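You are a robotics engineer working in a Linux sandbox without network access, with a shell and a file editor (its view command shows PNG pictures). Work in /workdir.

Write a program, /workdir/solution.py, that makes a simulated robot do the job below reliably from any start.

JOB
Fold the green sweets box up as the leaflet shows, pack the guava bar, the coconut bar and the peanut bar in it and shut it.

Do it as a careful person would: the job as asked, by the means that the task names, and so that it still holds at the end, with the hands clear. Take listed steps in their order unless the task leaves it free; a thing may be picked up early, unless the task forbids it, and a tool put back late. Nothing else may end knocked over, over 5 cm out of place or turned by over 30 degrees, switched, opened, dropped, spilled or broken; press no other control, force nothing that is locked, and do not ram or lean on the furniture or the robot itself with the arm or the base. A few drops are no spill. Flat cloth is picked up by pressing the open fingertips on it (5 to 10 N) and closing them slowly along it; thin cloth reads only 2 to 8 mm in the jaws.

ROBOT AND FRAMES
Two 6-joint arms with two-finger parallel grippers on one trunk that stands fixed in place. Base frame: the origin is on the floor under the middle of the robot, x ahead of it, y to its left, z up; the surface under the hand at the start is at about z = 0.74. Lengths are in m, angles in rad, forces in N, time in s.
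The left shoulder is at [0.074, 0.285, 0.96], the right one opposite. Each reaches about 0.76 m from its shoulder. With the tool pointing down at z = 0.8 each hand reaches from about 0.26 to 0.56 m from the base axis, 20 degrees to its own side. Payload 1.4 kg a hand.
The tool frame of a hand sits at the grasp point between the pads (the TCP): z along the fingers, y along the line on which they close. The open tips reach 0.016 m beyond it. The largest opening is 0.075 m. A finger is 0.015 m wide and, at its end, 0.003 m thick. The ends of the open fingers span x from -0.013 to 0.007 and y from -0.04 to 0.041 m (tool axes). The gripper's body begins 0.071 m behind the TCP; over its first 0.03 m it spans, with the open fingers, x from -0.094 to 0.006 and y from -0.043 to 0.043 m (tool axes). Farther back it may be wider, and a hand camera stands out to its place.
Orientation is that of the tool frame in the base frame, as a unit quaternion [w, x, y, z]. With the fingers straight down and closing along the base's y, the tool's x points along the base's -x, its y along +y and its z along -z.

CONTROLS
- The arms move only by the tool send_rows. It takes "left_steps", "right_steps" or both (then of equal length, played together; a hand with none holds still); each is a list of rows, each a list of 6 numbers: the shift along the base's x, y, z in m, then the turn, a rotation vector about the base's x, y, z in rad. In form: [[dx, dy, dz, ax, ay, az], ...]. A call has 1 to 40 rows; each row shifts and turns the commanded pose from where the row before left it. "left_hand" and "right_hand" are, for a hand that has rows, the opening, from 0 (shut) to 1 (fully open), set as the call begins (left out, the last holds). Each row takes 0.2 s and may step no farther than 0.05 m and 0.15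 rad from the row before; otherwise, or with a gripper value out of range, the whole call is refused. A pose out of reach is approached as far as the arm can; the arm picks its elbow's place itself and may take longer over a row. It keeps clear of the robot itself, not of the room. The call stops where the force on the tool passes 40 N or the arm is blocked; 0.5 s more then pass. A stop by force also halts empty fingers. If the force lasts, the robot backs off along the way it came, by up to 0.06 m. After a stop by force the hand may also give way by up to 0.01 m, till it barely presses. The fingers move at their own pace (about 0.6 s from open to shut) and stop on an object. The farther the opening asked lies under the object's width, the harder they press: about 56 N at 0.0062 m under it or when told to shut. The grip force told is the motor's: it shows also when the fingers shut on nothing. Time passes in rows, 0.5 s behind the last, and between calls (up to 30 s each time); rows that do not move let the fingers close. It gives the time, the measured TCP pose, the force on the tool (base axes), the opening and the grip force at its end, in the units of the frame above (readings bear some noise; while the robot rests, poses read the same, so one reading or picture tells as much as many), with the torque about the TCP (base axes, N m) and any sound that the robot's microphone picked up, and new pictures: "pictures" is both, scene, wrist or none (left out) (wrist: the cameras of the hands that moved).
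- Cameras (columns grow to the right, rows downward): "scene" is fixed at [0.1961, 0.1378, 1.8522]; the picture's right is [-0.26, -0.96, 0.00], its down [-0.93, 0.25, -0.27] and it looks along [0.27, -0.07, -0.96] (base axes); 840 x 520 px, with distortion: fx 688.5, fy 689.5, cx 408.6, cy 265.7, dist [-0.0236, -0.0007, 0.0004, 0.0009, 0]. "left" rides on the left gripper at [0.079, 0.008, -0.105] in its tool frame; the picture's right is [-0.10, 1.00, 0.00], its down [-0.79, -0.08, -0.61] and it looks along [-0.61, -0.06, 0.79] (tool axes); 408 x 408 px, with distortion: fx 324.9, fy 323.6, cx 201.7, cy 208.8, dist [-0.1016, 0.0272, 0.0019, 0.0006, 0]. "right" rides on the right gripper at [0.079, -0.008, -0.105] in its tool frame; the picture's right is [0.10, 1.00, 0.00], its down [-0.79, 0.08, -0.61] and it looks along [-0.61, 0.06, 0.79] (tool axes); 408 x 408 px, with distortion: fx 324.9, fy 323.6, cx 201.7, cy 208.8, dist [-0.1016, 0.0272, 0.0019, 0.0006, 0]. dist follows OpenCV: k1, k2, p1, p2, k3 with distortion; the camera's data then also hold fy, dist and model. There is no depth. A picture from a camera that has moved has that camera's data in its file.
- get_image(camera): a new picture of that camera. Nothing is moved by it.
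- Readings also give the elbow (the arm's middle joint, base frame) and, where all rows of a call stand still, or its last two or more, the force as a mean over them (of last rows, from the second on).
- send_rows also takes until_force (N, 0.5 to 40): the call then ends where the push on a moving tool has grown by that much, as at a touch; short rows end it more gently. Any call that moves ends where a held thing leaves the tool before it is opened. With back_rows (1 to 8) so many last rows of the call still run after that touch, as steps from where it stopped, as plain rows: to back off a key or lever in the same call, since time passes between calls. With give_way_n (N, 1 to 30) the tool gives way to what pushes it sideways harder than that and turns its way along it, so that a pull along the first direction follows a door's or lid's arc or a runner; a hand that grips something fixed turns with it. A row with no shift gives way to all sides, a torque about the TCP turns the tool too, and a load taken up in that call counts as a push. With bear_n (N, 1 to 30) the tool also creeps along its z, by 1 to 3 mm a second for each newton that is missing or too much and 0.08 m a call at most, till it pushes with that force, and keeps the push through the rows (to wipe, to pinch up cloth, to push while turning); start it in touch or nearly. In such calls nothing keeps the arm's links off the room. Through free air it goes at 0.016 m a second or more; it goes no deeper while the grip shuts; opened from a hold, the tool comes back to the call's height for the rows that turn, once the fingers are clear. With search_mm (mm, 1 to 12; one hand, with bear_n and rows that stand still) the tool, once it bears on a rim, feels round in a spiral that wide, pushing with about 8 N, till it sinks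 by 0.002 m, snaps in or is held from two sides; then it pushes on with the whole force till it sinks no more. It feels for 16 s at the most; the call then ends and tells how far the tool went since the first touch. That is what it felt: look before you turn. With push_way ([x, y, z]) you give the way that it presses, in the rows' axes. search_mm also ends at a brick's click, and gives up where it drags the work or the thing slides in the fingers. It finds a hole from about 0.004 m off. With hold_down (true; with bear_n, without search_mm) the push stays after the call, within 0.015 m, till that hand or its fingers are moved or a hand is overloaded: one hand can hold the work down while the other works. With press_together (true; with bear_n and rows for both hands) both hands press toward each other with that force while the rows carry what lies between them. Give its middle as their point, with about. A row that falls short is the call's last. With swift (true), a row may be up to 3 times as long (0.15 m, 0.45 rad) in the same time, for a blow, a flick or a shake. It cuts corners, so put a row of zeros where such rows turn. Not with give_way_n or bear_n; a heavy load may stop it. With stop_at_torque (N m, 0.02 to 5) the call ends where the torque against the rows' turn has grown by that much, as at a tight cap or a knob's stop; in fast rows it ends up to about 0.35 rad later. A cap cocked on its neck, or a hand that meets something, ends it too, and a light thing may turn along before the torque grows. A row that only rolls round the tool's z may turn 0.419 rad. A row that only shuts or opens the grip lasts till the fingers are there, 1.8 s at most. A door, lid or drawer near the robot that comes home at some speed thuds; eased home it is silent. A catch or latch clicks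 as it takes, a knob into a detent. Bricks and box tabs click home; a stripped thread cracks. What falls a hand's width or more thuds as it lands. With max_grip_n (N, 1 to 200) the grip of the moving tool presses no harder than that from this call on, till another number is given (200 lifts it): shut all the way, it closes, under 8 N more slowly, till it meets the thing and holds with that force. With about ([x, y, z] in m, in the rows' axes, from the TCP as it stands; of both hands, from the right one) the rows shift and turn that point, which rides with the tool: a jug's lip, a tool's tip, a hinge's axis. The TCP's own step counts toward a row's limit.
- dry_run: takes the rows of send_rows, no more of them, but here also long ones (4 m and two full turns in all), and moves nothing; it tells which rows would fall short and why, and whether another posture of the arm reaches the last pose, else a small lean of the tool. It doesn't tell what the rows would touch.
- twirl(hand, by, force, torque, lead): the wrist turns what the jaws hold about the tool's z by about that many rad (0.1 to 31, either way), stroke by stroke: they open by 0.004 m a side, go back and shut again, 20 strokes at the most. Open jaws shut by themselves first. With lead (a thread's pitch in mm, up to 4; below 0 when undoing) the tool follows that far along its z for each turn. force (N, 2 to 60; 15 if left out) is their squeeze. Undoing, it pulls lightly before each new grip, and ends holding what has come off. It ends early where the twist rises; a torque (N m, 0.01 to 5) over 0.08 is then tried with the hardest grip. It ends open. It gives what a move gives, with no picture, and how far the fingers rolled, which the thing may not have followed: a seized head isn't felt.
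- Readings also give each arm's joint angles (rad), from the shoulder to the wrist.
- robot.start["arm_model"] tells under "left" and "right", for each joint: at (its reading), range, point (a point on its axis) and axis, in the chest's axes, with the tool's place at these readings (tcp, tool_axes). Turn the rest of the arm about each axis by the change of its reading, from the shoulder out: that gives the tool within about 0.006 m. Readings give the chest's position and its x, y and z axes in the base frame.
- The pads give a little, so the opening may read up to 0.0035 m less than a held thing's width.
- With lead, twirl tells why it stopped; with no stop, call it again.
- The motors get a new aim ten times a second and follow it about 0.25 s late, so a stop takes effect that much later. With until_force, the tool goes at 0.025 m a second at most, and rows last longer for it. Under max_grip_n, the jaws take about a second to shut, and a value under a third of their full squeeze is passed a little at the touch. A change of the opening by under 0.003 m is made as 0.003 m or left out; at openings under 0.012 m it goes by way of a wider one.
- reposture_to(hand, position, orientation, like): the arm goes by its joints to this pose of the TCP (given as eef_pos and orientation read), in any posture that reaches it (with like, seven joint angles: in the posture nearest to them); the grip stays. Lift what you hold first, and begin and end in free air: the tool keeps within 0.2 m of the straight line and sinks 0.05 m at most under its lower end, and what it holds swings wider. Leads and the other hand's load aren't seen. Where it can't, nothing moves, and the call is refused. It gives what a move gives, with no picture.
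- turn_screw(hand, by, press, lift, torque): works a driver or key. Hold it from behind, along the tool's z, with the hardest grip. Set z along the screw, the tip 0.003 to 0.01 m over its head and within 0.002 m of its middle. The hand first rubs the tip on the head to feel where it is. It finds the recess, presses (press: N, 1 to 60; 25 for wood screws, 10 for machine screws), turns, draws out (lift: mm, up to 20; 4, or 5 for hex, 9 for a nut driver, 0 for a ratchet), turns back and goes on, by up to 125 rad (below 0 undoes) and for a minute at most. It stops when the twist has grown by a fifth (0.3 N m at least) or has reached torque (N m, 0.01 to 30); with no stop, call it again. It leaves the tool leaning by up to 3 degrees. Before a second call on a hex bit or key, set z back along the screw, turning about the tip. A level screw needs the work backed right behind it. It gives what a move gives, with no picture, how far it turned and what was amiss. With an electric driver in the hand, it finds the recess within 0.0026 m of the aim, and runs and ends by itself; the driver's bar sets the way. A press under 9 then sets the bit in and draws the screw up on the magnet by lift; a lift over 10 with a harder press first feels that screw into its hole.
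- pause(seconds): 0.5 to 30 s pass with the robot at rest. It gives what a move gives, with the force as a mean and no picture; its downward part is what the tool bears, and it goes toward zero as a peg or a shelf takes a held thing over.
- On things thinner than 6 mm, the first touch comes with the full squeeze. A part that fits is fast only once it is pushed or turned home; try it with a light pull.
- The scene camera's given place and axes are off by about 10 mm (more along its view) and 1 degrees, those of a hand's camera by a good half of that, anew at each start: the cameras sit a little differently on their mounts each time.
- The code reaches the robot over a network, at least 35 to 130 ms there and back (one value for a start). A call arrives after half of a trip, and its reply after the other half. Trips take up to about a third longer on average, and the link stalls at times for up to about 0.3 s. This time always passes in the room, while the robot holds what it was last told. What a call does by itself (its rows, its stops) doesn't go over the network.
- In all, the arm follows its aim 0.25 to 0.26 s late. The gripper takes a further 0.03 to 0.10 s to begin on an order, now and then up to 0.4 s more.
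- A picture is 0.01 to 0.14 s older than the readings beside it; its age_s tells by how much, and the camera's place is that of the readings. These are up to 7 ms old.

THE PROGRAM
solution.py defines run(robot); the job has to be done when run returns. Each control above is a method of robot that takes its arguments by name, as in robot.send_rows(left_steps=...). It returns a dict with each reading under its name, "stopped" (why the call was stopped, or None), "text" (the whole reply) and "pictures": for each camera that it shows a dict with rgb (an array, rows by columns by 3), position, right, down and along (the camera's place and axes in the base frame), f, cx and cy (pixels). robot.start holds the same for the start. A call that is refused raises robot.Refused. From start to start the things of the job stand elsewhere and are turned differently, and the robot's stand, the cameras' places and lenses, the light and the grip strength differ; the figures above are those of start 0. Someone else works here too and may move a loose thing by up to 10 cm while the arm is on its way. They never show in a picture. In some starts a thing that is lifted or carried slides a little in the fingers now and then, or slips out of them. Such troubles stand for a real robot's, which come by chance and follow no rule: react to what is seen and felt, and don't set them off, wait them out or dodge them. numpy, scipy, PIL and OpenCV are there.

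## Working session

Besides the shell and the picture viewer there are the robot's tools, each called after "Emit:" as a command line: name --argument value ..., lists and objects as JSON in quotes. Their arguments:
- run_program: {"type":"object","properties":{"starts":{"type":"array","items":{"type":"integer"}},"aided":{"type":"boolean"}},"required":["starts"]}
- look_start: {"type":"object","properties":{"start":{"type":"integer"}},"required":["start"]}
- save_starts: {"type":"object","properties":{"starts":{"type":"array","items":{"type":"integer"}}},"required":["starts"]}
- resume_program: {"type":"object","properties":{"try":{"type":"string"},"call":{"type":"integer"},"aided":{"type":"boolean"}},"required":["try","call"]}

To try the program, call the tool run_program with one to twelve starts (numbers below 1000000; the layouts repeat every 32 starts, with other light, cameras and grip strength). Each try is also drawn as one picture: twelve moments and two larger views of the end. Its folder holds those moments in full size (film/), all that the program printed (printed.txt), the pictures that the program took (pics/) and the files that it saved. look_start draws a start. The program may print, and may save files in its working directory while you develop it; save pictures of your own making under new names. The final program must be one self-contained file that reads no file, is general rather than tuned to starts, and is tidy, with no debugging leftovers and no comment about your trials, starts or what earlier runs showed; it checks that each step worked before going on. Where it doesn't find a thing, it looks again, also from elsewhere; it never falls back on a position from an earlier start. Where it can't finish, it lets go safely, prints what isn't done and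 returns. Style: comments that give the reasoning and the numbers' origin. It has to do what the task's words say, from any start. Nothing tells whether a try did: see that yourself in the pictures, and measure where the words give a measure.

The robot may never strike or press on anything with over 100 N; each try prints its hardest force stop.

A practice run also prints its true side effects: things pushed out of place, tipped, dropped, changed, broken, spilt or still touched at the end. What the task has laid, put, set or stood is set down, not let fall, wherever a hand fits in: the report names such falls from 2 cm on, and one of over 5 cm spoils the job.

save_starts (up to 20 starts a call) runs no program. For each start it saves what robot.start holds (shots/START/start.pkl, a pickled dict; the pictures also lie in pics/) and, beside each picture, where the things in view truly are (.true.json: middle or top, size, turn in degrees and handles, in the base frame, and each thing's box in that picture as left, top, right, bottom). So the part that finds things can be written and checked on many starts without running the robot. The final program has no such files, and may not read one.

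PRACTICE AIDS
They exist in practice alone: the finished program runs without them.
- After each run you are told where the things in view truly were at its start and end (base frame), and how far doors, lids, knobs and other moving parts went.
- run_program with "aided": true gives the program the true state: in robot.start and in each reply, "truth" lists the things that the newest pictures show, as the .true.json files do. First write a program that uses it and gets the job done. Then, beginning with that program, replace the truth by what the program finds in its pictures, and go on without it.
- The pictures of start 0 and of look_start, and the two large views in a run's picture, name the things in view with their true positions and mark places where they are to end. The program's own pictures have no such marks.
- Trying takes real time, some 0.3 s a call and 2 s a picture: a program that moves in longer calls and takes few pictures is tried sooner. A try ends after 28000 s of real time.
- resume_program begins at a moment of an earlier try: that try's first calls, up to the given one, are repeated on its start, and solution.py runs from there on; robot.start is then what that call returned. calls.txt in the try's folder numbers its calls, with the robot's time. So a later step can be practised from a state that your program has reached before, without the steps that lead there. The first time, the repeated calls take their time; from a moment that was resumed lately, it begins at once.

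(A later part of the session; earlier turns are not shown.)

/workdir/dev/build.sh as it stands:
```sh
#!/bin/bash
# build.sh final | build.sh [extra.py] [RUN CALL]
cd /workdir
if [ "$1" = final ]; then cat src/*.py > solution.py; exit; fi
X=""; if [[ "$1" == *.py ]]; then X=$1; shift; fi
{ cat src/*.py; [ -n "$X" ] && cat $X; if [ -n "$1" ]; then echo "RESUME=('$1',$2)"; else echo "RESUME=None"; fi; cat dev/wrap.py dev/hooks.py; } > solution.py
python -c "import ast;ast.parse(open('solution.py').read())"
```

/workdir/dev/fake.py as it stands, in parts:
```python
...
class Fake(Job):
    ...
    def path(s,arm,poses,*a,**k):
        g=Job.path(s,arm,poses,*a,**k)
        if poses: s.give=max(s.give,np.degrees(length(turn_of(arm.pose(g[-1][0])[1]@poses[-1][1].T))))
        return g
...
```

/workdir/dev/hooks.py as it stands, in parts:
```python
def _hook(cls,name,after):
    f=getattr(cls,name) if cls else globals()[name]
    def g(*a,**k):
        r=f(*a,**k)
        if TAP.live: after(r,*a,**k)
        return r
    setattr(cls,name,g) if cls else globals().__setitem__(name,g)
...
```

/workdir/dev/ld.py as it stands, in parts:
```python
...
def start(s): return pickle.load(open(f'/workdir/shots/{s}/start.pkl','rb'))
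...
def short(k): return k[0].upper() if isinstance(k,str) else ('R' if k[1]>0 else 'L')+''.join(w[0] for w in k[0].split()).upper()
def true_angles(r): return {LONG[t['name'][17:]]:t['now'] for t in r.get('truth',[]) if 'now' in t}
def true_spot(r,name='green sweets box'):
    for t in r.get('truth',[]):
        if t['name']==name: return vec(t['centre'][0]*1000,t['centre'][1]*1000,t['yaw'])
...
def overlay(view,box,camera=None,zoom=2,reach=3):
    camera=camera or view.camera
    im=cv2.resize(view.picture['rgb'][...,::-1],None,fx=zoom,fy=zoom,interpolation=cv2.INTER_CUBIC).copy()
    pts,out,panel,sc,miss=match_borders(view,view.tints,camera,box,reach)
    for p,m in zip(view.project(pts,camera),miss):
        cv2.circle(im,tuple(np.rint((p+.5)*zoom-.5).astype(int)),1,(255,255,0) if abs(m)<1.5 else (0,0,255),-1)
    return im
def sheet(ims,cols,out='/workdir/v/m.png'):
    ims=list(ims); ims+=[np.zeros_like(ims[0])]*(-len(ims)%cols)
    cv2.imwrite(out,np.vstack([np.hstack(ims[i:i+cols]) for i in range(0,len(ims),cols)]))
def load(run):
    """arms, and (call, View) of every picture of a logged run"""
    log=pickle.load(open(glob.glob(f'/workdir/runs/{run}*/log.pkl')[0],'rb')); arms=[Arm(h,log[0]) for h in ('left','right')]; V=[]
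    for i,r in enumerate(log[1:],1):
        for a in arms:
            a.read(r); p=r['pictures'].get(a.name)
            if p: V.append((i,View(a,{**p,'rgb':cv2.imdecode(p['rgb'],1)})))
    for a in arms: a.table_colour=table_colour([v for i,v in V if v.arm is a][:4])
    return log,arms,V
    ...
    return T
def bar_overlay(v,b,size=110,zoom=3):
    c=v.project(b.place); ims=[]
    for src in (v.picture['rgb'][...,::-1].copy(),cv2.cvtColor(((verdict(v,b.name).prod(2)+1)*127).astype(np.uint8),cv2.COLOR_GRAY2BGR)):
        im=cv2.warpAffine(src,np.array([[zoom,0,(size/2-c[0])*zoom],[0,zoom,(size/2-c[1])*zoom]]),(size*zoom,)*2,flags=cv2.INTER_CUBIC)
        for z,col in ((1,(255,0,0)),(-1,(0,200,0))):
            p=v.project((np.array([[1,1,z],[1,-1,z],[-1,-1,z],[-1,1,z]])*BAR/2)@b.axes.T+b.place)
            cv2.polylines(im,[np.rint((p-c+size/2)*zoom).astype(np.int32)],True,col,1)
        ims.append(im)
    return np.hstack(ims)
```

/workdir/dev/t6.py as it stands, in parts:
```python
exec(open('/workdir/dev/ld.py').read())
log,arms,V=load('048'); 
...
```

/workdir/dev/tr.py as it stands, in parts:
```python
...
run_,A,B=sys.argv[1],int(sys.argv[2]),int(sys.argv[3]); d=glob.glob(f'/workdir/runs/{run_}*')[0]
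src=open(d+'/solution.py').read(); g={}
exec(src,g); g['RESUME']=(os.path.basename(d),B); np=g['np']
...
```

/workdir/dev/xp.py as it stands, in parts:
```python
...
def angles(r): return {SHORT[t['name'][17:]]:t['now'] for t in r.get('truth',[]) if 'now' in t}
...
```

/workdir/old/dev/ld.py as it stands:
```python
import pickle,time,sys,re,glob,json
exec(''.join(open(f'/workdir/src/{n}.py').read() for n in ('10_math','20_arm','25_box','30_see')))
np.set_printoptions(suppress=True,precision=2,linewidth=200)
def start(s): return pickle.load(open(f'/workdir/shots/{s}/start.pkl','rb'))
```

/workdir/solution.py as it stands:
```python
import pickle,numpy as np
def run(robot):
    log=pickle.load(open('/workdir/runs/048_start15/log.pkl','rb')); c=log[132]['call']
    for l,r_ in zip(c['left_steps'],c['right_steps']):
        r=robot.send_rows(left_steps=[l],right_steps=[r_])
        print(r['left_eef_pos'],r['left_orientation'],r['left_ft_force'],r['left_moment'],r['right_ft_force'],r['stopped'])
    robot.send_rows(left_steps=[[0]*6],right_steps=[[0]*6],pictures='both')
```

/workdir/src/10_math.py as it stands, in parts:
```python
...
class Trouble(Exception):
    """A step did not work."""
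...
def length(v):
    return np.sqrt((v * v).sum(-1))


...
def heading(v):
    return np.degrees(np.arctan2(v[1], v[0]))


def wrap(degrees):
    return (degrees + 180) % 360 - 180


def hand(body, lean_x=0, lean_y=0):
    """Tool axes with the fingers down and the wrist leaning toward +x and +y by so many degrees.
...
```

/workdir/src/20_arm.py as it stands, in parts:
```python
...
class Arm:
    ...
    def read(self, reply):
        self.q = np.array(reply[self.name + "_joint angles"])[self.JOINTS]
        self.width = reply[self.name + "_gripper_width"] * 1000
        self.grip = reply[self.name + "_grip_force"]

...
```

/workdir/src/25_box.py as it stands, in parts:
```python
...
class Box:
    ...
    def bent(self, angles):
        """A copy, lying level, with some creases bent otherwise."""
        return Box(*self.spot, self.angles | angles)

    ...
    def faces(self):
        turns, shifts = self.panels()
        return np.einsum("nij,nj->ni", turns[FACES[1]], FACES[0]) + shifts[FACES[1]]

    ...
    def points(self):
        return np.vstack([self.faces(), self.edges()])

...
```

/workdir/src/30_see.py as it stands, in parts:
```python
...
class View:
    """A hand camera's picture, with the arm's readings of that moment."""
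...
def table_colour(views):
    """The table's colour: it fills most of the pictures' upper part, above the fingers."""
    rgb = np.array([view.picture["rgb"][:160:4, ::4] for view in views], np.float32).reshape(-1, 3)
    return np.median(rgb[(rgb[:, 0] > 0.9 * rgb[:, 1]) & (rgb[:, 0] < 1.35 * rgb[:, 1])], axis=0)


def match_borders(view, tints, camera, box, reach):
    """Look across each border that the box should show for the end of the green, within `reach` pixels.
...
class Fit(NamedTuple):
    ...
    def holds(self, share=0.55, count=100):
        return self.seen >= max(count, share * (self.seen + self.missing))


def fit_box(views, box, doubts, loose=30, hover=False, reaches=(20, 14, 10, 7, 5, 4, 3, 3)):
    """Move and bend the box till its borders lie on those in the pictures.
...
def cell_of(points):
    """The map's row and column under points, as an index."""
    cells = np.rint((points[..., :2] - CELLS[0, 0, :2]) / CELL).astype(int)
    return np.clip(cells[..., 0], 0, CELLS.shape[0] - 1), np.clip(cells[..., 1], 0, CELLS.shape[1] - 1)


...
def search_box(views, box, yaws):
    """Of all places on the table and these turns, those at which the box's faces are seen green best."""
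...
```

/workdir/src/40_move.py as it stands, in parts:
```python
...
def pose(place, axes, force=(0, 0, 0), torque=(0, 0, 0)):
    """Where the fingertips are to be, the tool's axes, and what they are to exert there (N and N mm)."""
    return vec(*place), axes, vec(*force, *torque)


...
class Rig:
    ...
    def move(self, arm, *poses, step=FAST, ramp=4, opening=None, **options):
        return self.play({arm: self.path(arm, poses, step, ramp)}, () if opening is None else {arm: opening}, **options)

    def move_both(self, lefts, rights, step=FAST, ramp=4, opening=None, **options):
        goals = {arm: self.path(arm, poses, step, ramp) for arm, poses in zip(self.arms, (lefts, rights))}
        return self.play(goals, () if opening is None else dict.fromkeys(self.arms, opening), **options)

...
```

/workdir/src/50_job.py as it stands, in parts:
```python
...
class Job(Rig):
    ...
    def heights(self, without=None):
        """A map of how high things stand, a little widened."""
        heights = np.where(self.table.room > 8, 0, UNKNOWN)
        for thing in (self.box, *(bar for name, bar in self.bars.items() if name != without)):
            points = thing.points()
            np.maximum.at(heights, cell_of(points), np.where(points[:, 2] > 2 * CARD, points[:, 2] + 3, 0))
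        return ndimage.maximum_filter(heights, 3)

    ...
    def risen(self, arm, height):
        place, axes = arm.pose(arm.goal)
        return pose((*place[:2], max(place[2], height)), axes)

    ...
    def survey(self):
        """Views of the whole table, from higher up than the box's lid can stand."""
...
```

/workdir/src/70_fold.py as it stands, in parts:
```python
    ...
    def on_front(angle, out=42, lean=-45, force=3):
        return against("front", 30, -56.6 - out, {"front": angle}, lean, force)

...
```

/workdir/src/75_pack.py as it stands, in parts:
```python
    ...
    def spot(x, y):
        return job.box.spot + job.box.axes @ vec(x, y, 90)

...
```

```bash
cd /workdir; cat > dev/rp.py <<'E'
# helper: replay(run, call) -> globals of that run's program (or of the present src with new=True), with JOB
import sys,glob,os,subprocess
def replay(run,call,new=False,patch=None):
    d=glob.glob(f'/workdir/runs/{run}*')[0]
    src=''.join(open(f).read() for f in sorted(glob.glob('/workdir/src/*.py')))+'RESUME=None\n'+open('/workdir/dev/wrap.py').read() if new else open(d+'/solution.py').read()
    g={}; exec(src,g); g['RESUME']=(os.path.basename(d),call); g['print']=lambda *a,**k:None
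    init=g['Job'].__init__
    def i2(s,r): g['JOB']=s; init(s,r)
    g['Job'].__init__=i2
    V=g['View'].__init__; g['VIEWS']=[]
    def v2(s,arm,p): V(s,arm,p); s.n=g['TAP'].n; g['VIEWS'].append(s)
    g['View'].__init__=v2
    if patch: patch(g)
    g['run'](None)
    exec(open('/workdir/dev/ld.py').read().split('def true_angles')[1].split('def load')[0].join(['def true_angles','']).replace('def true_spot','def true_spot_of').replace('def fmt','def fmt2'),g)
    return g
E
cat > /tmp/an.py <<'E'
sys_=__import__('sys'); sys_.path.insert(0,'/workdir/dev'); from rp import *
g=replay('048',89); globals().update(g)
h=JOB.heights(); im=np.zeros((*h.shape,3),np.uint8); im[h==0]=200; im[(h>0)&(h<999)]=(0,0,255); im[cell_of(JOB.box.points())]=(0,160,0); im[JOB.table.support>0]//=2
im=cv2.resize(im[::-1,::-1],(816,524),interpolation=0)
ims=[]
for v in VIEWS:
    if v.n in (80,85):
        f=fit_box([v],JOB.box,{},hover=True,reaches=(48,36,26,18,12,8,5,4,3,3)); ims.append(overlay(v,f.box,zoom=1))
cv2.imwrite('v/m.png',np.vstack([im,np.hstack(ims)]))
E
python /tmp/an.py
```

```text
(no output)
```

View /workdir/v/m.png

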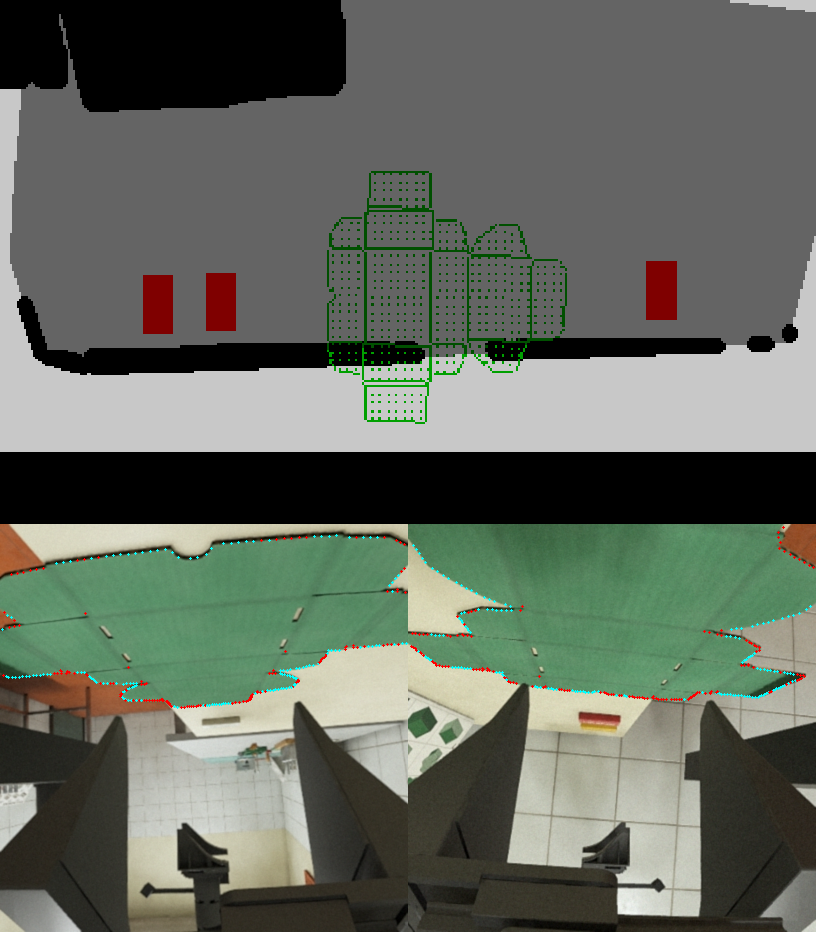

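```bash
cd /workdir; cat > /tmp/an.py <<'E'
sys_=__import__('sys'); sys_.path.insert(0,'/workdir/dev'); from rp import *
g=replay('048',89); globals().update(g); print=__builtins__.print
ims=[]
for v in VIEWS:
    if v.n in (80,85):
        f=fit_box([v],JOB.box,{},hover=True,reaches=(48,36,26,18,12,8,5,4,3,3)); ims.append(overlay(v,f.box,zoom=3)[:600])
        p,o,pan,sc,m=match_borders(v,v.tints,v.camera,f.box,3); print(np.isnan(m).sum(),(abs(m)>=1.5).sum(),len(m), f.box.place, f.box.axes[:,2])
cv2.imwrite('v/m.png',np.vstack(ims))
E
python /tmp/an.py
```

```text
Traceback (most recent call last):
  File "/tmp/an.py", line 2, in <module>
    g=replay('048',89); globals().update(g); print=__builtins__.print
                                                   ^^^^^^^^^^^^^^^^^^
AttributeError: 'dict' object has no attribute 'print'
```

```bash
cd /workdir; cat >> dev/rp.py <<'E'
def enter(run,call,G,**k):
    g=replay(run,call,**k); G.update({k:v for k,v in g.items() if k not in ('print','__builtins__')}); return g
E
cat > dev/x <<'E'
#!/bin/bash
# x < script : run with the replay helpers
cd /workdir; { echo "import sys; sys.path.insert(0,'/workdir/dev'); from rp import *; G=globals()"; cat; } > /tmp/an.py; python /tmp/an.py
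E
chmod +x dev/x; dev/x <<'E'
enter('048',89,G)
ims=[]
for v in VIEWS:
    if v.n in (80,85):
        f=fit_box([v],JOB.box,{},hover=True,reaches=(48,36,26,18,12,8,5,4,3,3)); ims.append(overlay(v,f.box,zoom=3)[:600])
        p,o,pan,sc,m=match_borders(v,v.tints,v.camera,f.box,3); print(np.isnan(m).sum(),(abs(m)>=1.5).sum(),len(m), f.box.place, f.box.axes[:,2])
cv2.imwrite('v/m.png',np.vstack(ims))
E
```

```text
142 1 295 [388.4  15.4   1.4] [-0.  0.  1.]
149 0 299 [388.7  19.1  -0.3] [-0.  0.  1.]
```

View /workdir/v/m.png

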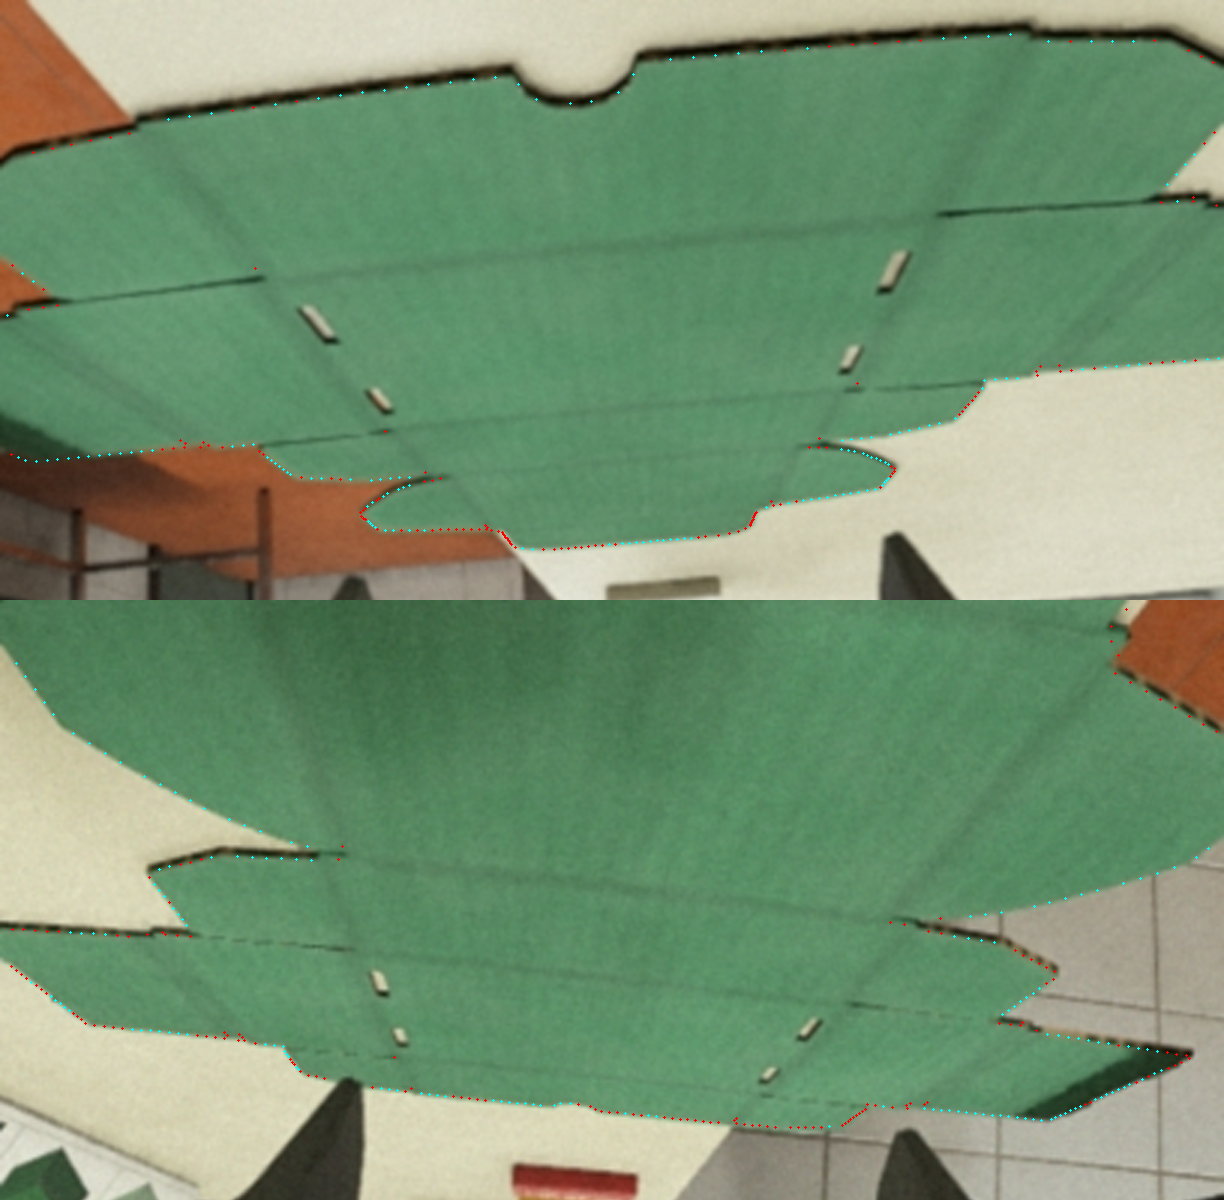

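```bash
cd /workdir; dev/x <<'E'
enter('048',144,G)
def st(v):
    t=v.tints; g=t[...,1]; m=cv2.erode(((g>0.1)&(t[...,3]>0)).astype(np.uint8),np.ones((7,7)))>0
    return '%.2f/%.2f'%tuple(np.percentile(g[m],(5,50))) if m.sum()>500 else '-'
print(*[f'{v.n}{v.arm.name[0]}:{st(v)}' for v in VIEWS[::2]])
import pickle
for s in range(0,32):
    S=pickle.load(open(f'shots/{s}/start.pkl','rb')); o=[]
    for h in ('left','right'):
        a=Arm(h,S); v=View(a,S['pictures'][h]); a.table_colour=table_colour([v]); o.append(st(v))
    print(s,*o,end='; ')
E
```

```text
2l:0.20/0.23 3l:0.20/0.22 4l:0.20/0.22 5l:0.21/0.23 7l:0.20/0.22 10r:0.20/0.22 12r:0.20/0.22 21r:0.20/0.22 30l:0.20/0.22 46l:0.20/0.22 55l:- 64l:0.20/0.22 67l:0.20/0.22 68l:0.20/0.22 71l:0.20/0.22 73l:0.20/0.23 74l:0.20/0.22 75l:0.20/0.22 76l:0.21/0.23 78l:0.20/0.22 80l:0.20/0.22 83r:0.20/0.22 85r:0.19/0.22 87r:0.20/0.21 89l:0.20/0.22 106r:0.20/0.22 121l:0.20/0.22 122r:0.20/0.23 128l:0.20/0.22 139r:0.20/0.22 141r:0.20/0.22 142r:0.20/0.22 143r:0.20/0.22 144r:0.20/0.22
0 0.21/0.23 0.20/0.23; 1 0.26/0.27 0.22/0.25; 2 0.22/0.25 0.22/0.25; 3 0.21/0.22 0.19/0.21; 4 0.22/0.24 0.22/0.24; 5 0.20/0.22 0.20/0.22; 6 0.20/0.22 0.20/0.22; 7 0.23/0.25 0.22/0.24; 8 0.22/0.25 0.22/0.24; 9 0.21/0.23 0.20/0.22; 10 0.22/0.24 0.22/0.24; 11 0.22/0.24 0.21/0.23; 12 0.22/0.23 0.22/0.24; 13 0.22/0.24 0.22/0.24; 14 0.21/0.23 0.20/0.22; 15 - 0.20/0.22; 16 0.21/0.23 0.22/0.24; 17 0.24/0.26 0.22/0.24; 18 0.23/0.25 0.23/0.25; 19 0.21/0.23 0.21/0.22; 20 0.22/0.24 0.21/0.24; 21 0.21/0.23 0.20/0.22; 22 0.25/0.26 0.21/0.23; 23 0.23/0.25 0.22/0.24; 24 0.21/0.23 0.21/0.23; 25 0.22/0.24 0.21/0.24; 26 - 0.21/0.23; 27 0.19/0.21 0.19/0.21; 28 0.21/0.24 0.20/0.22; 29 0.23/0.24 0.21/0.23; 30 0.18/0.25 0.22/0.24; 31 0.22/0.24 0.21/0.23; 
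```

```bash
cd /workdir; dev/x <<'E'
g=enter('048',89,G)
for GR in (0.2,0.14,0.11):
    g['GREEN']=GR; o=[]
    for v in VIEWS:
        if v.n>=73:
            v.__dict__.pop('tints',None)
            f=fit_box([v],JOB.box,{},hover=True,reaches=(48,36,26,18,12,8,5,4,3,3)); o.append(f'{f.seen}/{f.missing}')
    print(GR,*o)
E
```

```text
0.2 201/54 214/85 54/24 57/26 34/20 53/12 138/11 137/25 179/73 104/62 153/142 100/43 108/72 109/54 150/149 69/46 98/32 134/45 79/30
0.14 256/3 297/3 78/1 82/1 52/2 65/0 149/0 161/1 241/11 159/7 268/26 134/11 176/5 157/6 275/22 112/4 128/2 175/4 107/2
0.11 259/2 298/4 78/1 82/1 52/2 65/0 149/0 162/0 241/11 160/6 271/23 134/11 176/5 159/4 276/21 112/4 129/1 176/3 107/2
```

```bash
cd /workdir; cat > dev/ed.py <<'E'
import glob
def rep(old,new,count=1):
    hits=[f for f in sorted(glob.glob('/workdir/src/*.py')) if old in open(f).read()]
    n=sum(open(f).read().count(old) for f in hits)
    assert n==count or (count==0 and n), (n,old[:70])
    for f in hits: s=open(f).read(); open(f,'w').write(s.replace(old,new))
def redef(name,new):
    """replace a whole function or method"""
    import re
    hits=[]
    for f in sorted(glob.glob('/workdir/src/*.py')):
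        L=open(f).read().split('\n')
        for i,l in enumerate(L):
            m=re.match(r'(\s*)(def|class) '+name+r'[(:]',l)
            if m and len(m[1])==len(new.lstrip('\n'))-len(new.lstrip()): hits.append((f,L,i,len(m[1])))
    assert len(hits)==1,(name,len(hits))
    f,L,i,ind=hits[0]; j=i+1
    while j<len(L) and (not L[j].strip() or len(L[j])-len(L[j].lstrip())>ind): j+=1
    while not L[j-1].strip(): j-=1
    open(f,'w').write('\n'.join(L[:i]+new.strip('\n').split('\n')+L[j:]))
E
cat > dev/e <<'E'
#!/bin/bash
cd /workdir; { echo "import sys; sys.path.insert(0,'/workdir/dev'); from ed import *"; cat; } > /tmp/ed1.py; python /tmp/ed1.py && dev/build.sh "$@"
E
chmod +x dev/e; dev/e <<'E'
rep("GREEN = 0.2                         # the card's greenness is about 0.4, the table's 0","GREEN = 0.12                        # the card's greenness is 0.2 or more, the table's 0")
rep("air = (np.cumsum(top, 0) == 0)","air = (np.cumsum(top, 0) < 9)")
redef('settle','''
    def settle(self, arm):
        """In free air: take out what the hand is off its goal, down to the 2 mm by which the joints stick."""
        for _ in range(4):
            miss = arm.goal - arm.q
            if length(arm.pose()[0] - arm.pose(arm.goal)[0]) < 2 and np.abs(miss).max() < 0.02:
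                break
            arm.bias = arm.bias + 0.6 * miss
            arm.lead = np.clip(arm.lead + 0.6 * miss, -arm.FRICTION, arm.FRICTION)
            self.move(arm)
''') if 0 else None
rep('''        """In free air: take out what the hand is off its goal, by correcting the command."""
        for _ in range(3):
            if length(arm.pose()[0] - arm.pose(arm.goal)[0]) < 1:
                break
            miss = arm.goal - arm.q
            arm.bias = arm.bias + 0.8 * miss
            arm.lead = np.clip(arm.lead + miss, -arm.FRICTION, arm.FRICTION)
''','''        """In free air: take out what the hand is off its goal, down to the 2 mm by which the joints stick."""
        for _ in range(4):
            miss = arm.goal - arm.q
            if length(arm.pose()[0] - arm.pose(arm.goal)[0]) < 2 and np.abs(miss).max() < 0.02:
                break
            arm.bias = arm.bias + 0.6 * miss
            arm.lead = np.clip(arm.lead + 0.6 * miss, -arm.FRICTION, arm.FRICTION)
''')
rep('''                        pass        # the next stretch starts from wherever the hand has got to
''','''                        pass        # the next stretch starts from wherever the hand has got to
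            self.settle(arm)        # a stop leaves the command up to 10 mm off
''')
redef('look','''
    def look(self, expected):
        """Take the hands to either side of the box, and see where it is and how the expected creases stand."""
        guesses = self.box.bent(expected), self.box
        x, y, yaw = self.box.spot
        tall = [point[1] for guess in guesses for point in guess.faces() if point[2] > 100]
        stations = []
        for arm in self.arms:
            out = max([170] + [(end - y) * arm.side + 100 for end in tall])
            axes = hand(-0.5 * arm.side * heading(vec(90, out)), -15, 15 * arm.side)
            stations.append([self.risen(arm, 100), pose((np.clip(x - 90, 280, 340), y + arm.side * out, 190), axes)])
        views = self.move_both(*stations, opening=75, look=True)
        fit = self.see(views, guesses, expected)
        if not fit.holds():
            fit = self.see(views, [search_box(views, box, yaw + np.arange(-60, 61, 4)) for box in guesses], expected)
        if not fit.holds():
            views = self.survey()
            fit = self.see(views, [search_box(views, box, range(0, 360, 4)) for box in guesses], expected)
        if not fit.holds(0.5):
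            raise Trouble("the box is not to be seen")
        self.box = fit.box.bent({})
''')
redef('see','''
    def see(self, views, guesses, unsure):
        """The best fit of the box to the views, from these guesses and with each unsure crease at other angles."""
        doubts = self.doubts() | dict.fromkeys(unsure, 12)
        best = max((fit_box(views, guess, doubts) for guess in guesses), key=lambda fit: fit.score)
        for crease in unsure:
            start = best.box if best.holds(0.4) else guesses[0]
            for angle in range(0, 125, 20):
                if abs(angle - best.box.angles[crease]) > 10:
                    trial = fit_box(views, start.bent({crease: angle}), doubts)
                    best = trial if trial.score > best.score + 6 else best
        return best
''')
rep("def holds(self, share=0.55, count=100)","def holds(self, share=0.7, count=100)")
rep("fit.holds(0.6, 70)","fit.holds(0.75, 70)")
rep("force=28, share","force=25, share")
rep("force=14, share=1), opening=75","force=12, share=1), opening=75")
rep("max_grip_n=14, wait=7","max_grip_n=13, wait=7")
rep('''    left.go(at(30, -132, 8, -45), step=15)
    left.go(at(30, -130, 1.5, -45), at(30, -100, 1.5, -45), step=6)
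    left.go(*(on_front(angle, 45) for angle in (20, 35, 50, 70, 90)), *map(on_front, (110, 130, 150, 165)),
''','''    left.go(at(30, -130, 10, -48), step=15)
    left.settle()
    left.go(at(30, -124, 4, -48), at(30, -107, 4, -48), step=6)
    left.go(on_front(24, 52, -48, 2), *(on_front(angle, 45) for angle in (38, 50, 70, 90)), *map(on_front, (110, 130, 150, 165)),
''')
E
cat >> dev/hooks.py <<'E'
_hook(Job,'see',lambda r,job,*a:print(f'({r.seen}/{r.missing})',end=' '))
E
dev/build.sh
```

```text
(no output)
```

Emit:
run_program --starts '[15,0,4]' --aided true

```text
start 15: the program ran to its end; ended at 344 s after 125 calls; force stops 0; side effects: db box is still touched; picture: runs/050_start15/film.png
truly, at the start (base frame, m): green sweets box middle [0.458, -0.019, 0.741], turned -160.0 degrees; guava bar middle [0.429, 0.255, 0.748], turned -56.0 degrees; green sweets box inside top [0.459, -0.022, 0.743], turned -160.0 degrees; coconut bar middle [0.465, -0.351, 0.748], turned -177.0 degrees; peanut bar middle [0.536, 0.236, 0.748], turned -78.0 degrees; green sweets box right inner wall middle [0.285, -0.083, 0.741], turned to -0.0 degrees (shut 90.0, open 0.0); green sweets box right wall top middle [0.317, -0.071, 0.741], turned to -0.0 degrees (shut 90.0, open 0.0); green sweets box right outer wall middle [0.35, -0.059, 0.741], turned to -0.0 degrees (shut 90.0, open 0.0); green sweets box right back ear middle [0.39, -0.136, 0.741], turned to 0.0 degrees (shut 90.0, open 0.0); green sweets box right lid wing middle [0.429, -0.216, 0.741], turned to 0.0 degrees (shut 90.0, open 0.0); green sweets box right front ear middle [0.329, 0.026, 0.741], turned to -0.0 degrees (shut 90.0, open 0.0); green sweets box back wall middle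 [0.489, -0.101, 0.741], turned to -0.0 degrees (shut 90.0, open 0.0); green sweets box lid middle [0.519, -0.182, 0.741], turned to -0.0 degrees (shut 90.0, open 0.0); green sweets box front wall middle [0.427, 0.064, 0.741], turned to 0.0 degrees (shut 90.0, open 0.0); green sweets box tuck flap middle [0.547, -0.26, 0.741], turned to -0.0 degrees (shut 90.0, open 0.0); green sweets box left back ear middle [0.586, -0.063, 0.741], turned to 0.0 degrees (shut 90.0, open 0.0)
truly, at the end (base frame, m): green sweets box middle [0.385, 0.019, 0.742], turned -179.0 degrees; guava bar middle [0.38, 0.318, 0.748], turned 0.0 degrees; green sweets box inside top [0.385, 0.015, 0.743], turned -179.0 degrees; coconut bar middle [0.389, -0.439, 0.748], turned 180.0 degrees; peanut bar middle [0.601, 0.247, 0.748], turned -77.0 degrees; green sweets box front wall middle [0.384, 0.106, 0.747], turned to 9.8 degrees (shut 90.0, open 0.0); green sweets box right front ear middle [0.279, 0.103, 0.747], turned to 0.6 degrees (shut 90.0, open 0.0); green sweets box right outer wall middle [0.27, 0.017, 0.741], turned to -0.1 degrees (shut 90.0, open 0.0); green sweets box right wall top middle [0.235, 0.016, 0.741], turned to 0.0 degrees (shut 90.0, open 0.0); green sweets box left front ear middle [0.489, 0.106, 0.747], turned to 0.4 degrees (shut 90.0, open 0.0); green sweets box right inner wall middle [0.201, 0.016, 0.741], turned to -0.0 degrees (shut 90.0, open 0.0); green sweets box back wall middle [0.387, -0.07, 0.742], turned to -0.0 degrees (shut 90.0, open 0.0); green sweets box left outer wall middle [0.5, 0.02, 0.742], turned to 0.1 degrees (shut 90.0, open 0.0); green sweets box right back ear middle [0.282, -0.07, 0.742], turned to 0.2 degrees (shut 90.0, open 0.0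); green sweets box left wall top middle [0.535, 0.021, 0.742], turned to -0.0 degrees (shut 90.0, open 0.0); green sweets box left back ear middle [0.492, -0.066, 0.742], turned to 0.1 degrees (shut 90.0, open 0.0)
truly, parts that move: green sweets box right inner wall turns from 90 (shut) to 0 (open) degrees: -0 at the start, -0 to -0 on the way, -0 at the end; green sweets box right wall top turns from 90 (shut) to 0 (open) degrees: -0 at the start, -0 to -0 on the way, 0 at the end; green sweets box right outer wall turns from 90 (shut) to 0 (open) degrees: -0 at the start, -0.1 to -0 on the way, -0.1 at the end; green sweets box right back ear turns from 90 (shut) to 0 (open) degrees: 0 at the start, 0 to 0.2 on the way, 0.2 at the end; green sweets box right lid wing turns from 90 (shut) to 0 (open) degrees: 0 at the start, 0 to 0.1 on the way, 0.1 at the end; green sweets box right front ear turns from 90 (shut) to 0 (open) degrees: -0 at the start, -0 to 0.6 on the way, 0.6 at the end; green sweets box back wall turns from 90 (shut) to 0 (open) degrees: -0 at the start, -0 to -0 on the way, -0 at the end; green sweets box lid turns from 90 (shut) to 0 (open) degrees: -0 at the start, -0 to 0.1 on the way, 0 at the end
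cal 13 t40 box 467,-17,-159 d(9,2,1) |  | true  12
13 bars g(432,256,-54)d(3,1) c(476,-348,6)d(11,3) p(532,240,-72)d(-4,4)
W [ 390.   20. -183.]
26 parked coconut g(432,256,-54)d(3,1) c(404,-441,0)d(15,-2) p(532,240,-72)d(-4,4)
34 bars g(432,256,-54)d(3,1) c(404,-440,0)d(15,-1) p(532,244,-72)d(-4,8)
51 parked guava g(382,322,1)d(2,4) c(404,-440,0)d(15,-1) p(532,244,-72)d(-4,8)
Trouble on the way to move the peanut bar aside: the peanut bar is not in the fingers.
68 bars g(380,320,0)d(0,2) c(404,-440,0)d(15,-1) p(596,252,-72)d(-5,5)
(531/14) lay the blank crosswis 72 t181 box 399,16,-174 d(9,1,0) |  | true 
(512/20) lay the blank crosswis 76 t193 box 394,19,-178 d(8,2,1) |  | true 
81 bars g(380,320,0)d(0,2) c(404,-440,0)d(15,-1) p(596,252,-72)d(-5,5)
cal 105 t306 box 394,19,-178 d(8,2,1) |  | true  29
112 STOP ['left hand out of reach, approached as far as the arm can: row 11 (row 11: the arm would meet the other arm; short by 0.004 m and 0.017 rad)']
Trouble on the way to lift the front's edge: a hand was stopped on its way.
120 STOP ['left hand out of reach, approached as far as the arm can: row 3 (row 3: the arm would meet the other arm; short by 0.004 m and 0.0 rad)']
121 STOP ['left hand out of reach, approached as far as the arm can: row 1 (row 1: the arm would meet the other arm; short by 0.019 m and 0.017 rad)']
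122 STOP ['left hand out of reach, approached as far as the arm can: row 1 (row 1: the arm would meet the other arm; short by 0.032 m and 0.017 rad)']
124 STOP ['left hand out of reach, approached as far as the arm can: row 1 (row 1: the arm would meet the other arm; short by 0.02 m and 0.017 rad)']
125 STOP ['left hand out of reach, approached as far as the arm can: row 1 (row 1: the arm would meet the other arm; short by 0.019 m and 0.017 rad)']
Stopped: a hand was stopped on its way. Not done: raise the front and back walls; fold the side walls; pack the bars; shut the box.
calls 125 t 343.5

start 0: the program ran to its end; ended at 317 s after 118 calls; force stops 0; side effects: db box is still touched; picture: runs/050_start0/film.png
truly, at the start (base frame, m): green sweets box middle [0.427, -0.183, 0.741], turned -154.0 degrees; guava bar middle [0.351, 0.144, 0.748], turned 18.0 degrees; green sweets box inside top [0.429, -0.187, 0.743], turned -154.0 degrees; coconut bar middle [0.343, -0.395, 0.748], turned 85.0 degrees; peanut bar middle [0.501, 0.091, 0.748], turned 39.0 degrees; green sweets box right front ear middle [0.295, -0.152, 0.741], turned to -0.0 degrees (shut 90.0, open 0.0); green sweets box right wall top middle [0.293, -0.25, 0.741], turned to 0.0 degrees (shut 90.0, open 0.0); green sweets box right outer wall middle [0.324, -0.234, 0.741], turned to -0.0 degrees (shut 90.0, open 0.0); green sweets box right inner wall middle [0.262, -0.265, 0.741], turned to 0.0 degrees (shut 90.0, open 0.0); green sweets box front wall middle [0.388, -0.105, 0.741], turned to 0.0 degrees (shut 90.0, open 0.0); green sweets box right back ear middle [0.372, -0.307, 0.741], turned to 0.0 degrees (shut 90.0, open 0.0); green sweets box left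 front ear middle [0.482, -0.059, 0.741], turned to -0.0 degrees (shut 90.0, open 0.0); green sweets box back wall middle [0.466, -0.262, 0.741], turned to -0.0 degrees (shut 90.0, open 0.0); green sweets box right lid wing middle [0.42, -0.382, 0.741], turned to 0.0 degrees (shut 90.0, open 0.0); green sweets box left outer wall middle [0.53, -0.132, 0.741], turned to -0.0 degrees (shut 90.0, open 0.0); green sweets box lid middle [0.505, -0.339, 0.741], turned to -0.0 degrees (shut 90.0, open 0.0)
truly, at the end (base frame, m): green sweets box middle [0.39, 0.022, 0.742], turned -180.0 degrees; guava bar middle [0.363, 0.32, 0.748], turned 0.0 degrees; green sweets box inside top [0.39, 0.018, 0.743], turned -180.0 degrees; coconut bar middle [0.367, -0.494, 0.748], turned -179.0 degrees; peanut bar middle [0.363, 0.423, 0.748], turned 0.0 degrees; green sweets box front wall middle [0.39, 0.109, 0.746], turned to 8.8 degrees (shut 90.0, open 0.0); green sweets box right front ear middle [0.285, 0.108, 0.746], turned to 0.2 degrees (shut 90.0, open 0.0); green sweets box right outer wall middle [0.275, 0.021, 0.742], turned to 0.3 degrees (shut 90.0, open 0.0); green sweets box right wall top middle [0.24, 0.021, 0.742], turned to 0.0 degrees (shut 90.0, open 0.0); green sweets box left front ear middle [0.495, 0.108, 0.746], turned to 0.3 degrees (shut 90.0, open 0.0); green sweets box right inner wall middle [0.206, 0.021, 0.742], turned to 0.0 degrees (shut 90.0, open 0.0); green sweets box back wall middle [0.39, -0.066, 0.742], turned to -0.0 degrees (shut 90.0, open 0.0); green sweets box left outer wall middle [0.505, 0.022, 0.742], turned to 0.1 degrees (shut 90.0, open 0.0); green sweets box right back ear middle [0.285, -0.065, 0.742], turned to 0.2 degrees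 (shut 90.0, open 0.0); green sweets box left wall top middle [0.54, 0.022, 0.742], turned to -0.0 degrees (shut 90.0, open 0.0); green sweets box left back ear middle [0.495, -0.065, 0.742], turned to 0.3 degrees (shut 90.0, open 0.0)
truly, parts that move: green sweets box right front ear turns from 90 (shut) to 0 (open) degrees: -0 at the start, -0 to 0.2 on the way, 0.2 at the end; green sweets box right wall top turns from 90 (shut) to 0 (open) degrees: 0 at the start, 0 to 0 on the way, 0 at the end; green sweets box right outer wall turns from 90 (shut) to 0 (open) degrees: -0 at the start, -0 to 0.3 on the way, 0.3 at the end; green sweets box right inner wall turns from 90 (shut) to 0 (open) degrees: 0 at the start, 0 to 0 on the way, 0 at the end; green sweets box front wall turns from 90 (shut) to 0 (open) degrees: 0 at the start, -0.1 to 25.3 on the way, 8.8 at the end; green sweets box right back ear turns from 90 (shut) to 0 (open) degrees: 0 at the start, 0 to 0.2 on the way, 0.2 at the end; green sweets box left front ear turns from 90 (shut) to 0 (open) degrees: -0 at the start, -0 to 0.3 on the way, 0.3 at the end; green sweets box back wall turns from 90 (shut) to 0 (open) degrees: -0 at the start, -0 to -0 on the way, -0 at the end
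cal 13 t40 box 421,-188,-154 d(-6,-5,0) |  | true  11
13 bars g(348,140,18)d(-3,-4) c(332,-400,84)d(-11,-5) p(496,88,36)d(-5,-3)
W [ 390.   20. -183.]
28 parked coconut g(348,140,18)d(-3,-4) c(358,-500,0)d(-9,-6) p(496,88,36)d(-5,-3)
45 parked guava g(362,321,0)d(-1,1) c(358,-500,0)d(-9,-6) p(496,88,36)d(-5,-3)
61 parked peanut g(362,321,0)d(-1,1) c(358,-500,0)d(-9,-6) p(363,425,-0)d(-0,2)
(455/11) lay the blank crosswis 65 t156 box 381,-17,-173 d(-4,-5,-1) |  | true 
(480/6) lay the blank crosswis 69 t168 box 387,16,180 d(-3,-4,-0) |  | true 
74 bars g(360,320,0)d(-3,0) c(360,-500,0)d(-7,-6) p(360,428,-6)d(-3,5)
cal 97 t277 box 387,16,180 d(-3,-4,-0) |  | true  27
105 STOP ['left hand out of reach, approached as far as the arm can: row 11 (row 11: the arm would meet the other arm; short by 0.007 m and 0.017 rad)']
Trouble on the way to lift the front's edge: a hand was stopped on its way.
113 STOP ['left hand out of reach, approached as far as the arm can: row 4 (row 4: the arm would meet the other arm; short by 0.012 m and 0.0 rad)']
114 STOP ['left hand out of reach, approached as far as the arm can: row 1 (row 1: the arm would meet the other arm; short by 0.02 m and 0.017 rad)']
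115 STOP ['left hand out of reach, approached as far as the arm can: row 1 (row 1: the arm would meet the other arm; short by 0.032 m and 0.017 rad)']
117 STOP ['left hand out of reach, approached as far as the arm can: row 1 (row 1: the arm would meet the other arm; short by 0.02 m and 0.017 rad)']
118 STOP ['left hand out of reach, approached as far as the arm can: row 1 (row 1: the arm would meet the other arm; short by 0.02 m and 0.017 rad)']
Stopped: a hand was stopped on its way. Not done: raise the front and back walls; fold the side walls; pack the bars; shut the box.
calls 118 t 316.5

start 4: the program ran to its end; ended at 329 s after 122 calls; force stops 0; side effects: db box is still touched; picture: runs/050_start4/film.png
truly, at the start (base frame, m): green sweets box middle [0.328, -0.016, 0.741], turned -141.0 degrees; guava bar middle [0.332, 0.271, 0.748], turned 27.0 degrees; green sweets box inside top [0.331, -0.019, 0.743], turned -141.0 degrees; coconut bar middle [0.363, -0.376, 0.748], turned 83.0 degrees; peanut bar middle [0.575, 0.133, 0.748], turned 167.0 degrees; green sweets box left front ear middle [0.356, 0.117, 0.741], turned to -0.0 degrees (shut 90.0, open 0.0); green sweets box front wall middle [0.274, 0.052, 0.741], turned to 0.0 degrees (shut 90.0, open 0.0); green sweets box left outer wall middle [0.418, 0.056, 0.741], turned to -0.0 degrees (shut 90.0, open 0.0); green sweets box right back ear middle [0.301, -0.149, 0.741], turned to 0.0 degrees (shut 90.0, open 0.0); green sweets box left wall top middle [0.445, 0.077, 0.741], turned to 0.0 degrees (shut 90.0, open 0.0); green sweets box right outer wall middle [0.239, -0.088, 0.741], turned to -0.0 degrees (shut 90.0, open 0.0); green sweets box right lid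 wing middle [0.363, -0.212, 0.741], turned to 0.0 degrees (shut 90.0, open 0.0); green sweets box left inner wall middle [0.472, 0.099, 0.741], turned to 0.0 degrees (shut 90.0, open 0.0); green sweets box right wall top middle [0.211, -0.11, 0.741], turned to -0.0 degrees (shut 90.0, open 0.0); green sweets box back wall middle [0.384, -0.085, 0.741], turned to -0.0 degrees (shut 90.0, open 0.0); green sweets box right inner wall middle [0.185, -0.131, 0.741], turned to -0.0 degrees (shut 90.0, open 0.0)
truly, at the end (base frame, m): green sweets box middle [0.381, 0.019, 0.741], turned -180.0 degrees; green sweets box inside top [0.381, 0.015, 0.743], turned -180.0 degrees; green sweets box front wall middle [0.381, 0.107, 0.746], turned to 7.6 degrees (shut 90.0, open 0.0); green sweets box right front ear middle [0.276, 0.105, 0.746], turned to 0.3 degrees (shut 90.0, open 0.0); green sweets box right outer wall middle [0.266, 0.019, 0.742], turned to 0.1 degrees (shut 90.0, open 0.0); green sweets box right wall top middle [0.231, 0.019, 0.742], turned to 0.0 degrees (shut 90.0, open 0.0); green sweets box left front ear middle [0.486, 0.106, 0.746], turned to 0.2 degrees (shut 90.0, open 0.0); green sweets box right inner wall middle [0.197, 0.019, 0.742], turned to 0.0 degrees (shut 90.0, open 0.0); green sweets box back wall middle [0.381, -0.069, 0.742], turned to -0.0 degrees (shut 90.0, open 0.0); green sweets box left outer wall middle [0.496, 0.02, 0.742], turned to 0.0 degrees (shut 90.0, open 0.0); green sweets box right back ear middle [0.276, -0.068, 0.742], turned to 0.3 degrees (shut 90.0, open 0.0); green sweets box left wall top middle [0.531, 0.02, 0.742], turned to -0.0 degrees (shut 90.0, open 0.0); green sweets box left back ear middle [0.486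, -0.067, 0.742], turned to 0.3 degrees (shut 90.0, open 0.0); green sweets box lid middle [0.381, -0.155, 0.741], turned to 0.0 degrees (shut 90.0, open 0.0); green sweets box left inner wall middle [0.565, 0.02, 0.742], turned to -0.0 degrees (shut 90.0, open 0.0); green sweets box left lid wing middle [0.476, -0.155, 0.742], turned to 0.5 degrees (shut 90.0, open 0.0)
truly, parts that move: green sweets box left front ear turns from 90 (shut) to 0 (open) degrees: -0 at the start, -0 to 0.3 on the way, 0.2 at the end; green sweets box front wall turns from 90 (shut) to 0 (open) degrees: 0 at the start, 0 to 25 on the way, 7.6 at the end; green sweets box left outer wall turns from 90 (shut) to 0 (open) degrees: -0 at the start, -0 to 0.2 on the way, 0 at the end; green sweets box right back ear turns from 90 (shut) to 0 (open) degrees: 0 at the start, 0 to 0.3 on the way, 0.3 at the end; green sweets box left wall top turns from 90 (shut) to 0 (open) degrees: 0 at the start, 0 to 0 on the way, -0 at the end; green sweets box right outer wall turns from 90 (shut) to 0 (open) degrees: -0 at the start, -0 to 0.4 on the way, 0.1 at the end; green sweets box right lid wing turns from 90 (shut) to 0 (open) degrees: 0 at the start, 0 to 0.3 on the way, 0.3 at the end; green sweets box left inner wall turns from 90 (shut) to 0 (open) degrees: 0 at the start, 0 to 0 on the way, -0 at the end
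cal 13 t38 box 327,-15,-141 d(-1,1,-0) |  | true  12
13 bars g(324,272,30)d(-8,1) c(360,-376,84)d(-3,0) p(568,136,-18)d(-7,3)
W [ 390.   20. -183.]
29 parked coconut g(324,272,30)d(-8,1) c(360,-441,1)d(-0,0) p(568,136,-18)d(-7,3)
44 parked guava g(358,320,-0)d(-6,2) c(360,-441,1)d(-0,0) p(568,136,-18)d(-7,3)
63 parked peanut g(358,320,-0)d(-6,2) c(360,-441,1)d(-0,0) p(366,428,-0)d(-8,3)
(458/10) lay the blank crosswis 67 t155 box 377,13,-170 d(-2,1,1) |  | true 
(460/9) lay the blank crosswis 71 t169 box 384,21,-177 d(-3,2,0) |  | true 
(464/10) lay the blank crosswis 75 t180 box 385,20,180 d(-3,2,1) |  | true 
80 bars g(356,320,0)d(-8,2) c(360,-444,6)d(0,-3) p(368,428,0)d(-6,3)
cal 104 t293 box 387,17,180 d(-1,-1,1) |  | true  28
111 STOP ['left hand out of reach, approached as far as the arm can: row 11 (row 11: the arm would meet the other arm; short by 0.007 m and 0.017 rad)']
Trouble on the way to lift the front's edge: a hand was stopped on its way.
117 STOP ['left hand out of reach, approached as far as the arm can: row 4 (row 4: the arm would meet the other arm; short by 0.004 m and 0.0 rad)']
118 STOP ['left hand out of reach, approached as far as the arm can: row 1 (row 1: the arm would meet the other arm; short by 0.02 m and 0.017 rad)']
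119 STOP ['left hand out of reach, approached as far as the arm can: row 1 (row 1: the arm would meet the other arm; short by 0.03 m and 0.017 rad)']
121 STOP ['left hand out of reach, approached as far as the arm can: row 1 (row 1: the arm would meet the other arm; short by 0.02 m and 0.017 rad)']
122 STOP ['left hand out of reach, approached as far as the arm can: row 1 (row 1: the arm would meet the other arm; short by 0.019 m and 0.017 rad)']
Stopped: a hand was stopped on its way. Not done: raise the front and back walls; fold the side walls; pack the bars; shut the box.
calls 122 t 328.6
```

```bash
cd /workdir; dev/x <<'E'
def patch(g):
    fb=g['fit_bar']
    def f2(v,b,*a,**k):
        r=fb(v,b,*a,**k); print(g['TAP'].n,b.name,b.spot.round(),'->',r[0].spot.round(),round(r[1],2),r[2],'true',g['true_spot'](g['TAP'],b.name+' bar')); g.setdefault('FB',[]).append((v,r[0])); return r
    g['fit_bar']=f2
enter('050_start15',70,G,patch=patch)
for n in range(52,64):
    r=TAP.log[n]; print(n,r['t'],r['left_eef_pos'],r['left_gripper_width'],r['left_grip_force'],[t['centre'] for t in r.get('truth',[]) if t['name']=='peanut bar'])
exec(open('dev/ld.py').read().split('def bar_overlay')[1].join(['def bar_overlay','']))
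sheet([bar_overlay(v,b,160,2) for v,b in FB[2:]],2)
E
```

```text
14 coconut [ 480. -352.    6.] -> [ 479. -352.    3.] 0.67 4 true [ 465. -351. -177.]
26 coconut [ 404. -440.    0.] -> [ 404. -441.    0.] 0.69 4 true [ 389. -439.  180.]
28 guava [432. 260. -54.] -> [433. 258. -56.] 0.4 4 true [429. 255. -56.]
36 guava [432. 260. -54.] -> [433. 259. -56.] 0.47 4 true [429. 255. -56.]
51 guava [380. 320.   0.] -> [382. 322.   1.] 0.52 4 true [380. 318.   0.]
52 peanut [540. 240. -78.] -> [540. 241. -78.] 0.69 4 true [536. 236. -78.]
52 133.9 [0.5317, 0.2368, 0.8247] 0.0679 0.1 [[0.536, 0.236, 0.748]]
53 136.5 [0.5371, 0.2355, 0.7905] 0.0679 0.1 [[0.601, 0.247, 0.748]]
54 137.2 [0.5374, 0.2356, 0.7884] 0.0679 0.0 [[0.601, 0.247, 0.748]]
55 138.4 [0.5391, 0.2348, 0.763] 0.0679 0.0 [[0.601, 0.247, 0.748]]
56 144.9 [0.5375, 0.2342, 0.758] 0.0 33.6 [[0.601, 0.247, 0.748]]
57 145.7 [0.5374, 0.2342, 0.758] 0.0 33.7 [[0.601, 0.247, 0.748]]
58 146.4 [0.5374, 0.2341, 0.7579] 0.0 33.7 [[0.601, 0.247, 0.748]]
59 147.4 [0.5374, 0.2342, 0.7579] 0.014 0.1 [[0.601, 0.247, 0.748]]
60 149.2 [0.5388, 0.2343, 0.8186] 0.014 0.0 [[0.601, 0.247, 0.748]]
61 151.0 [0.537, 0.2343, 0.8746] 0.014 0.0 [[0.601, 0.247, 0.748]]
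62 151.8 [0.5386, 0.2342, 0.884] 0.014 0.1 [[0.601, 0.247, 0.748]]
63 152.6 [0.5387, 0.2347, 0.8811] 0.014 0.0 [[0.601, 0.247, 0.748]]
```

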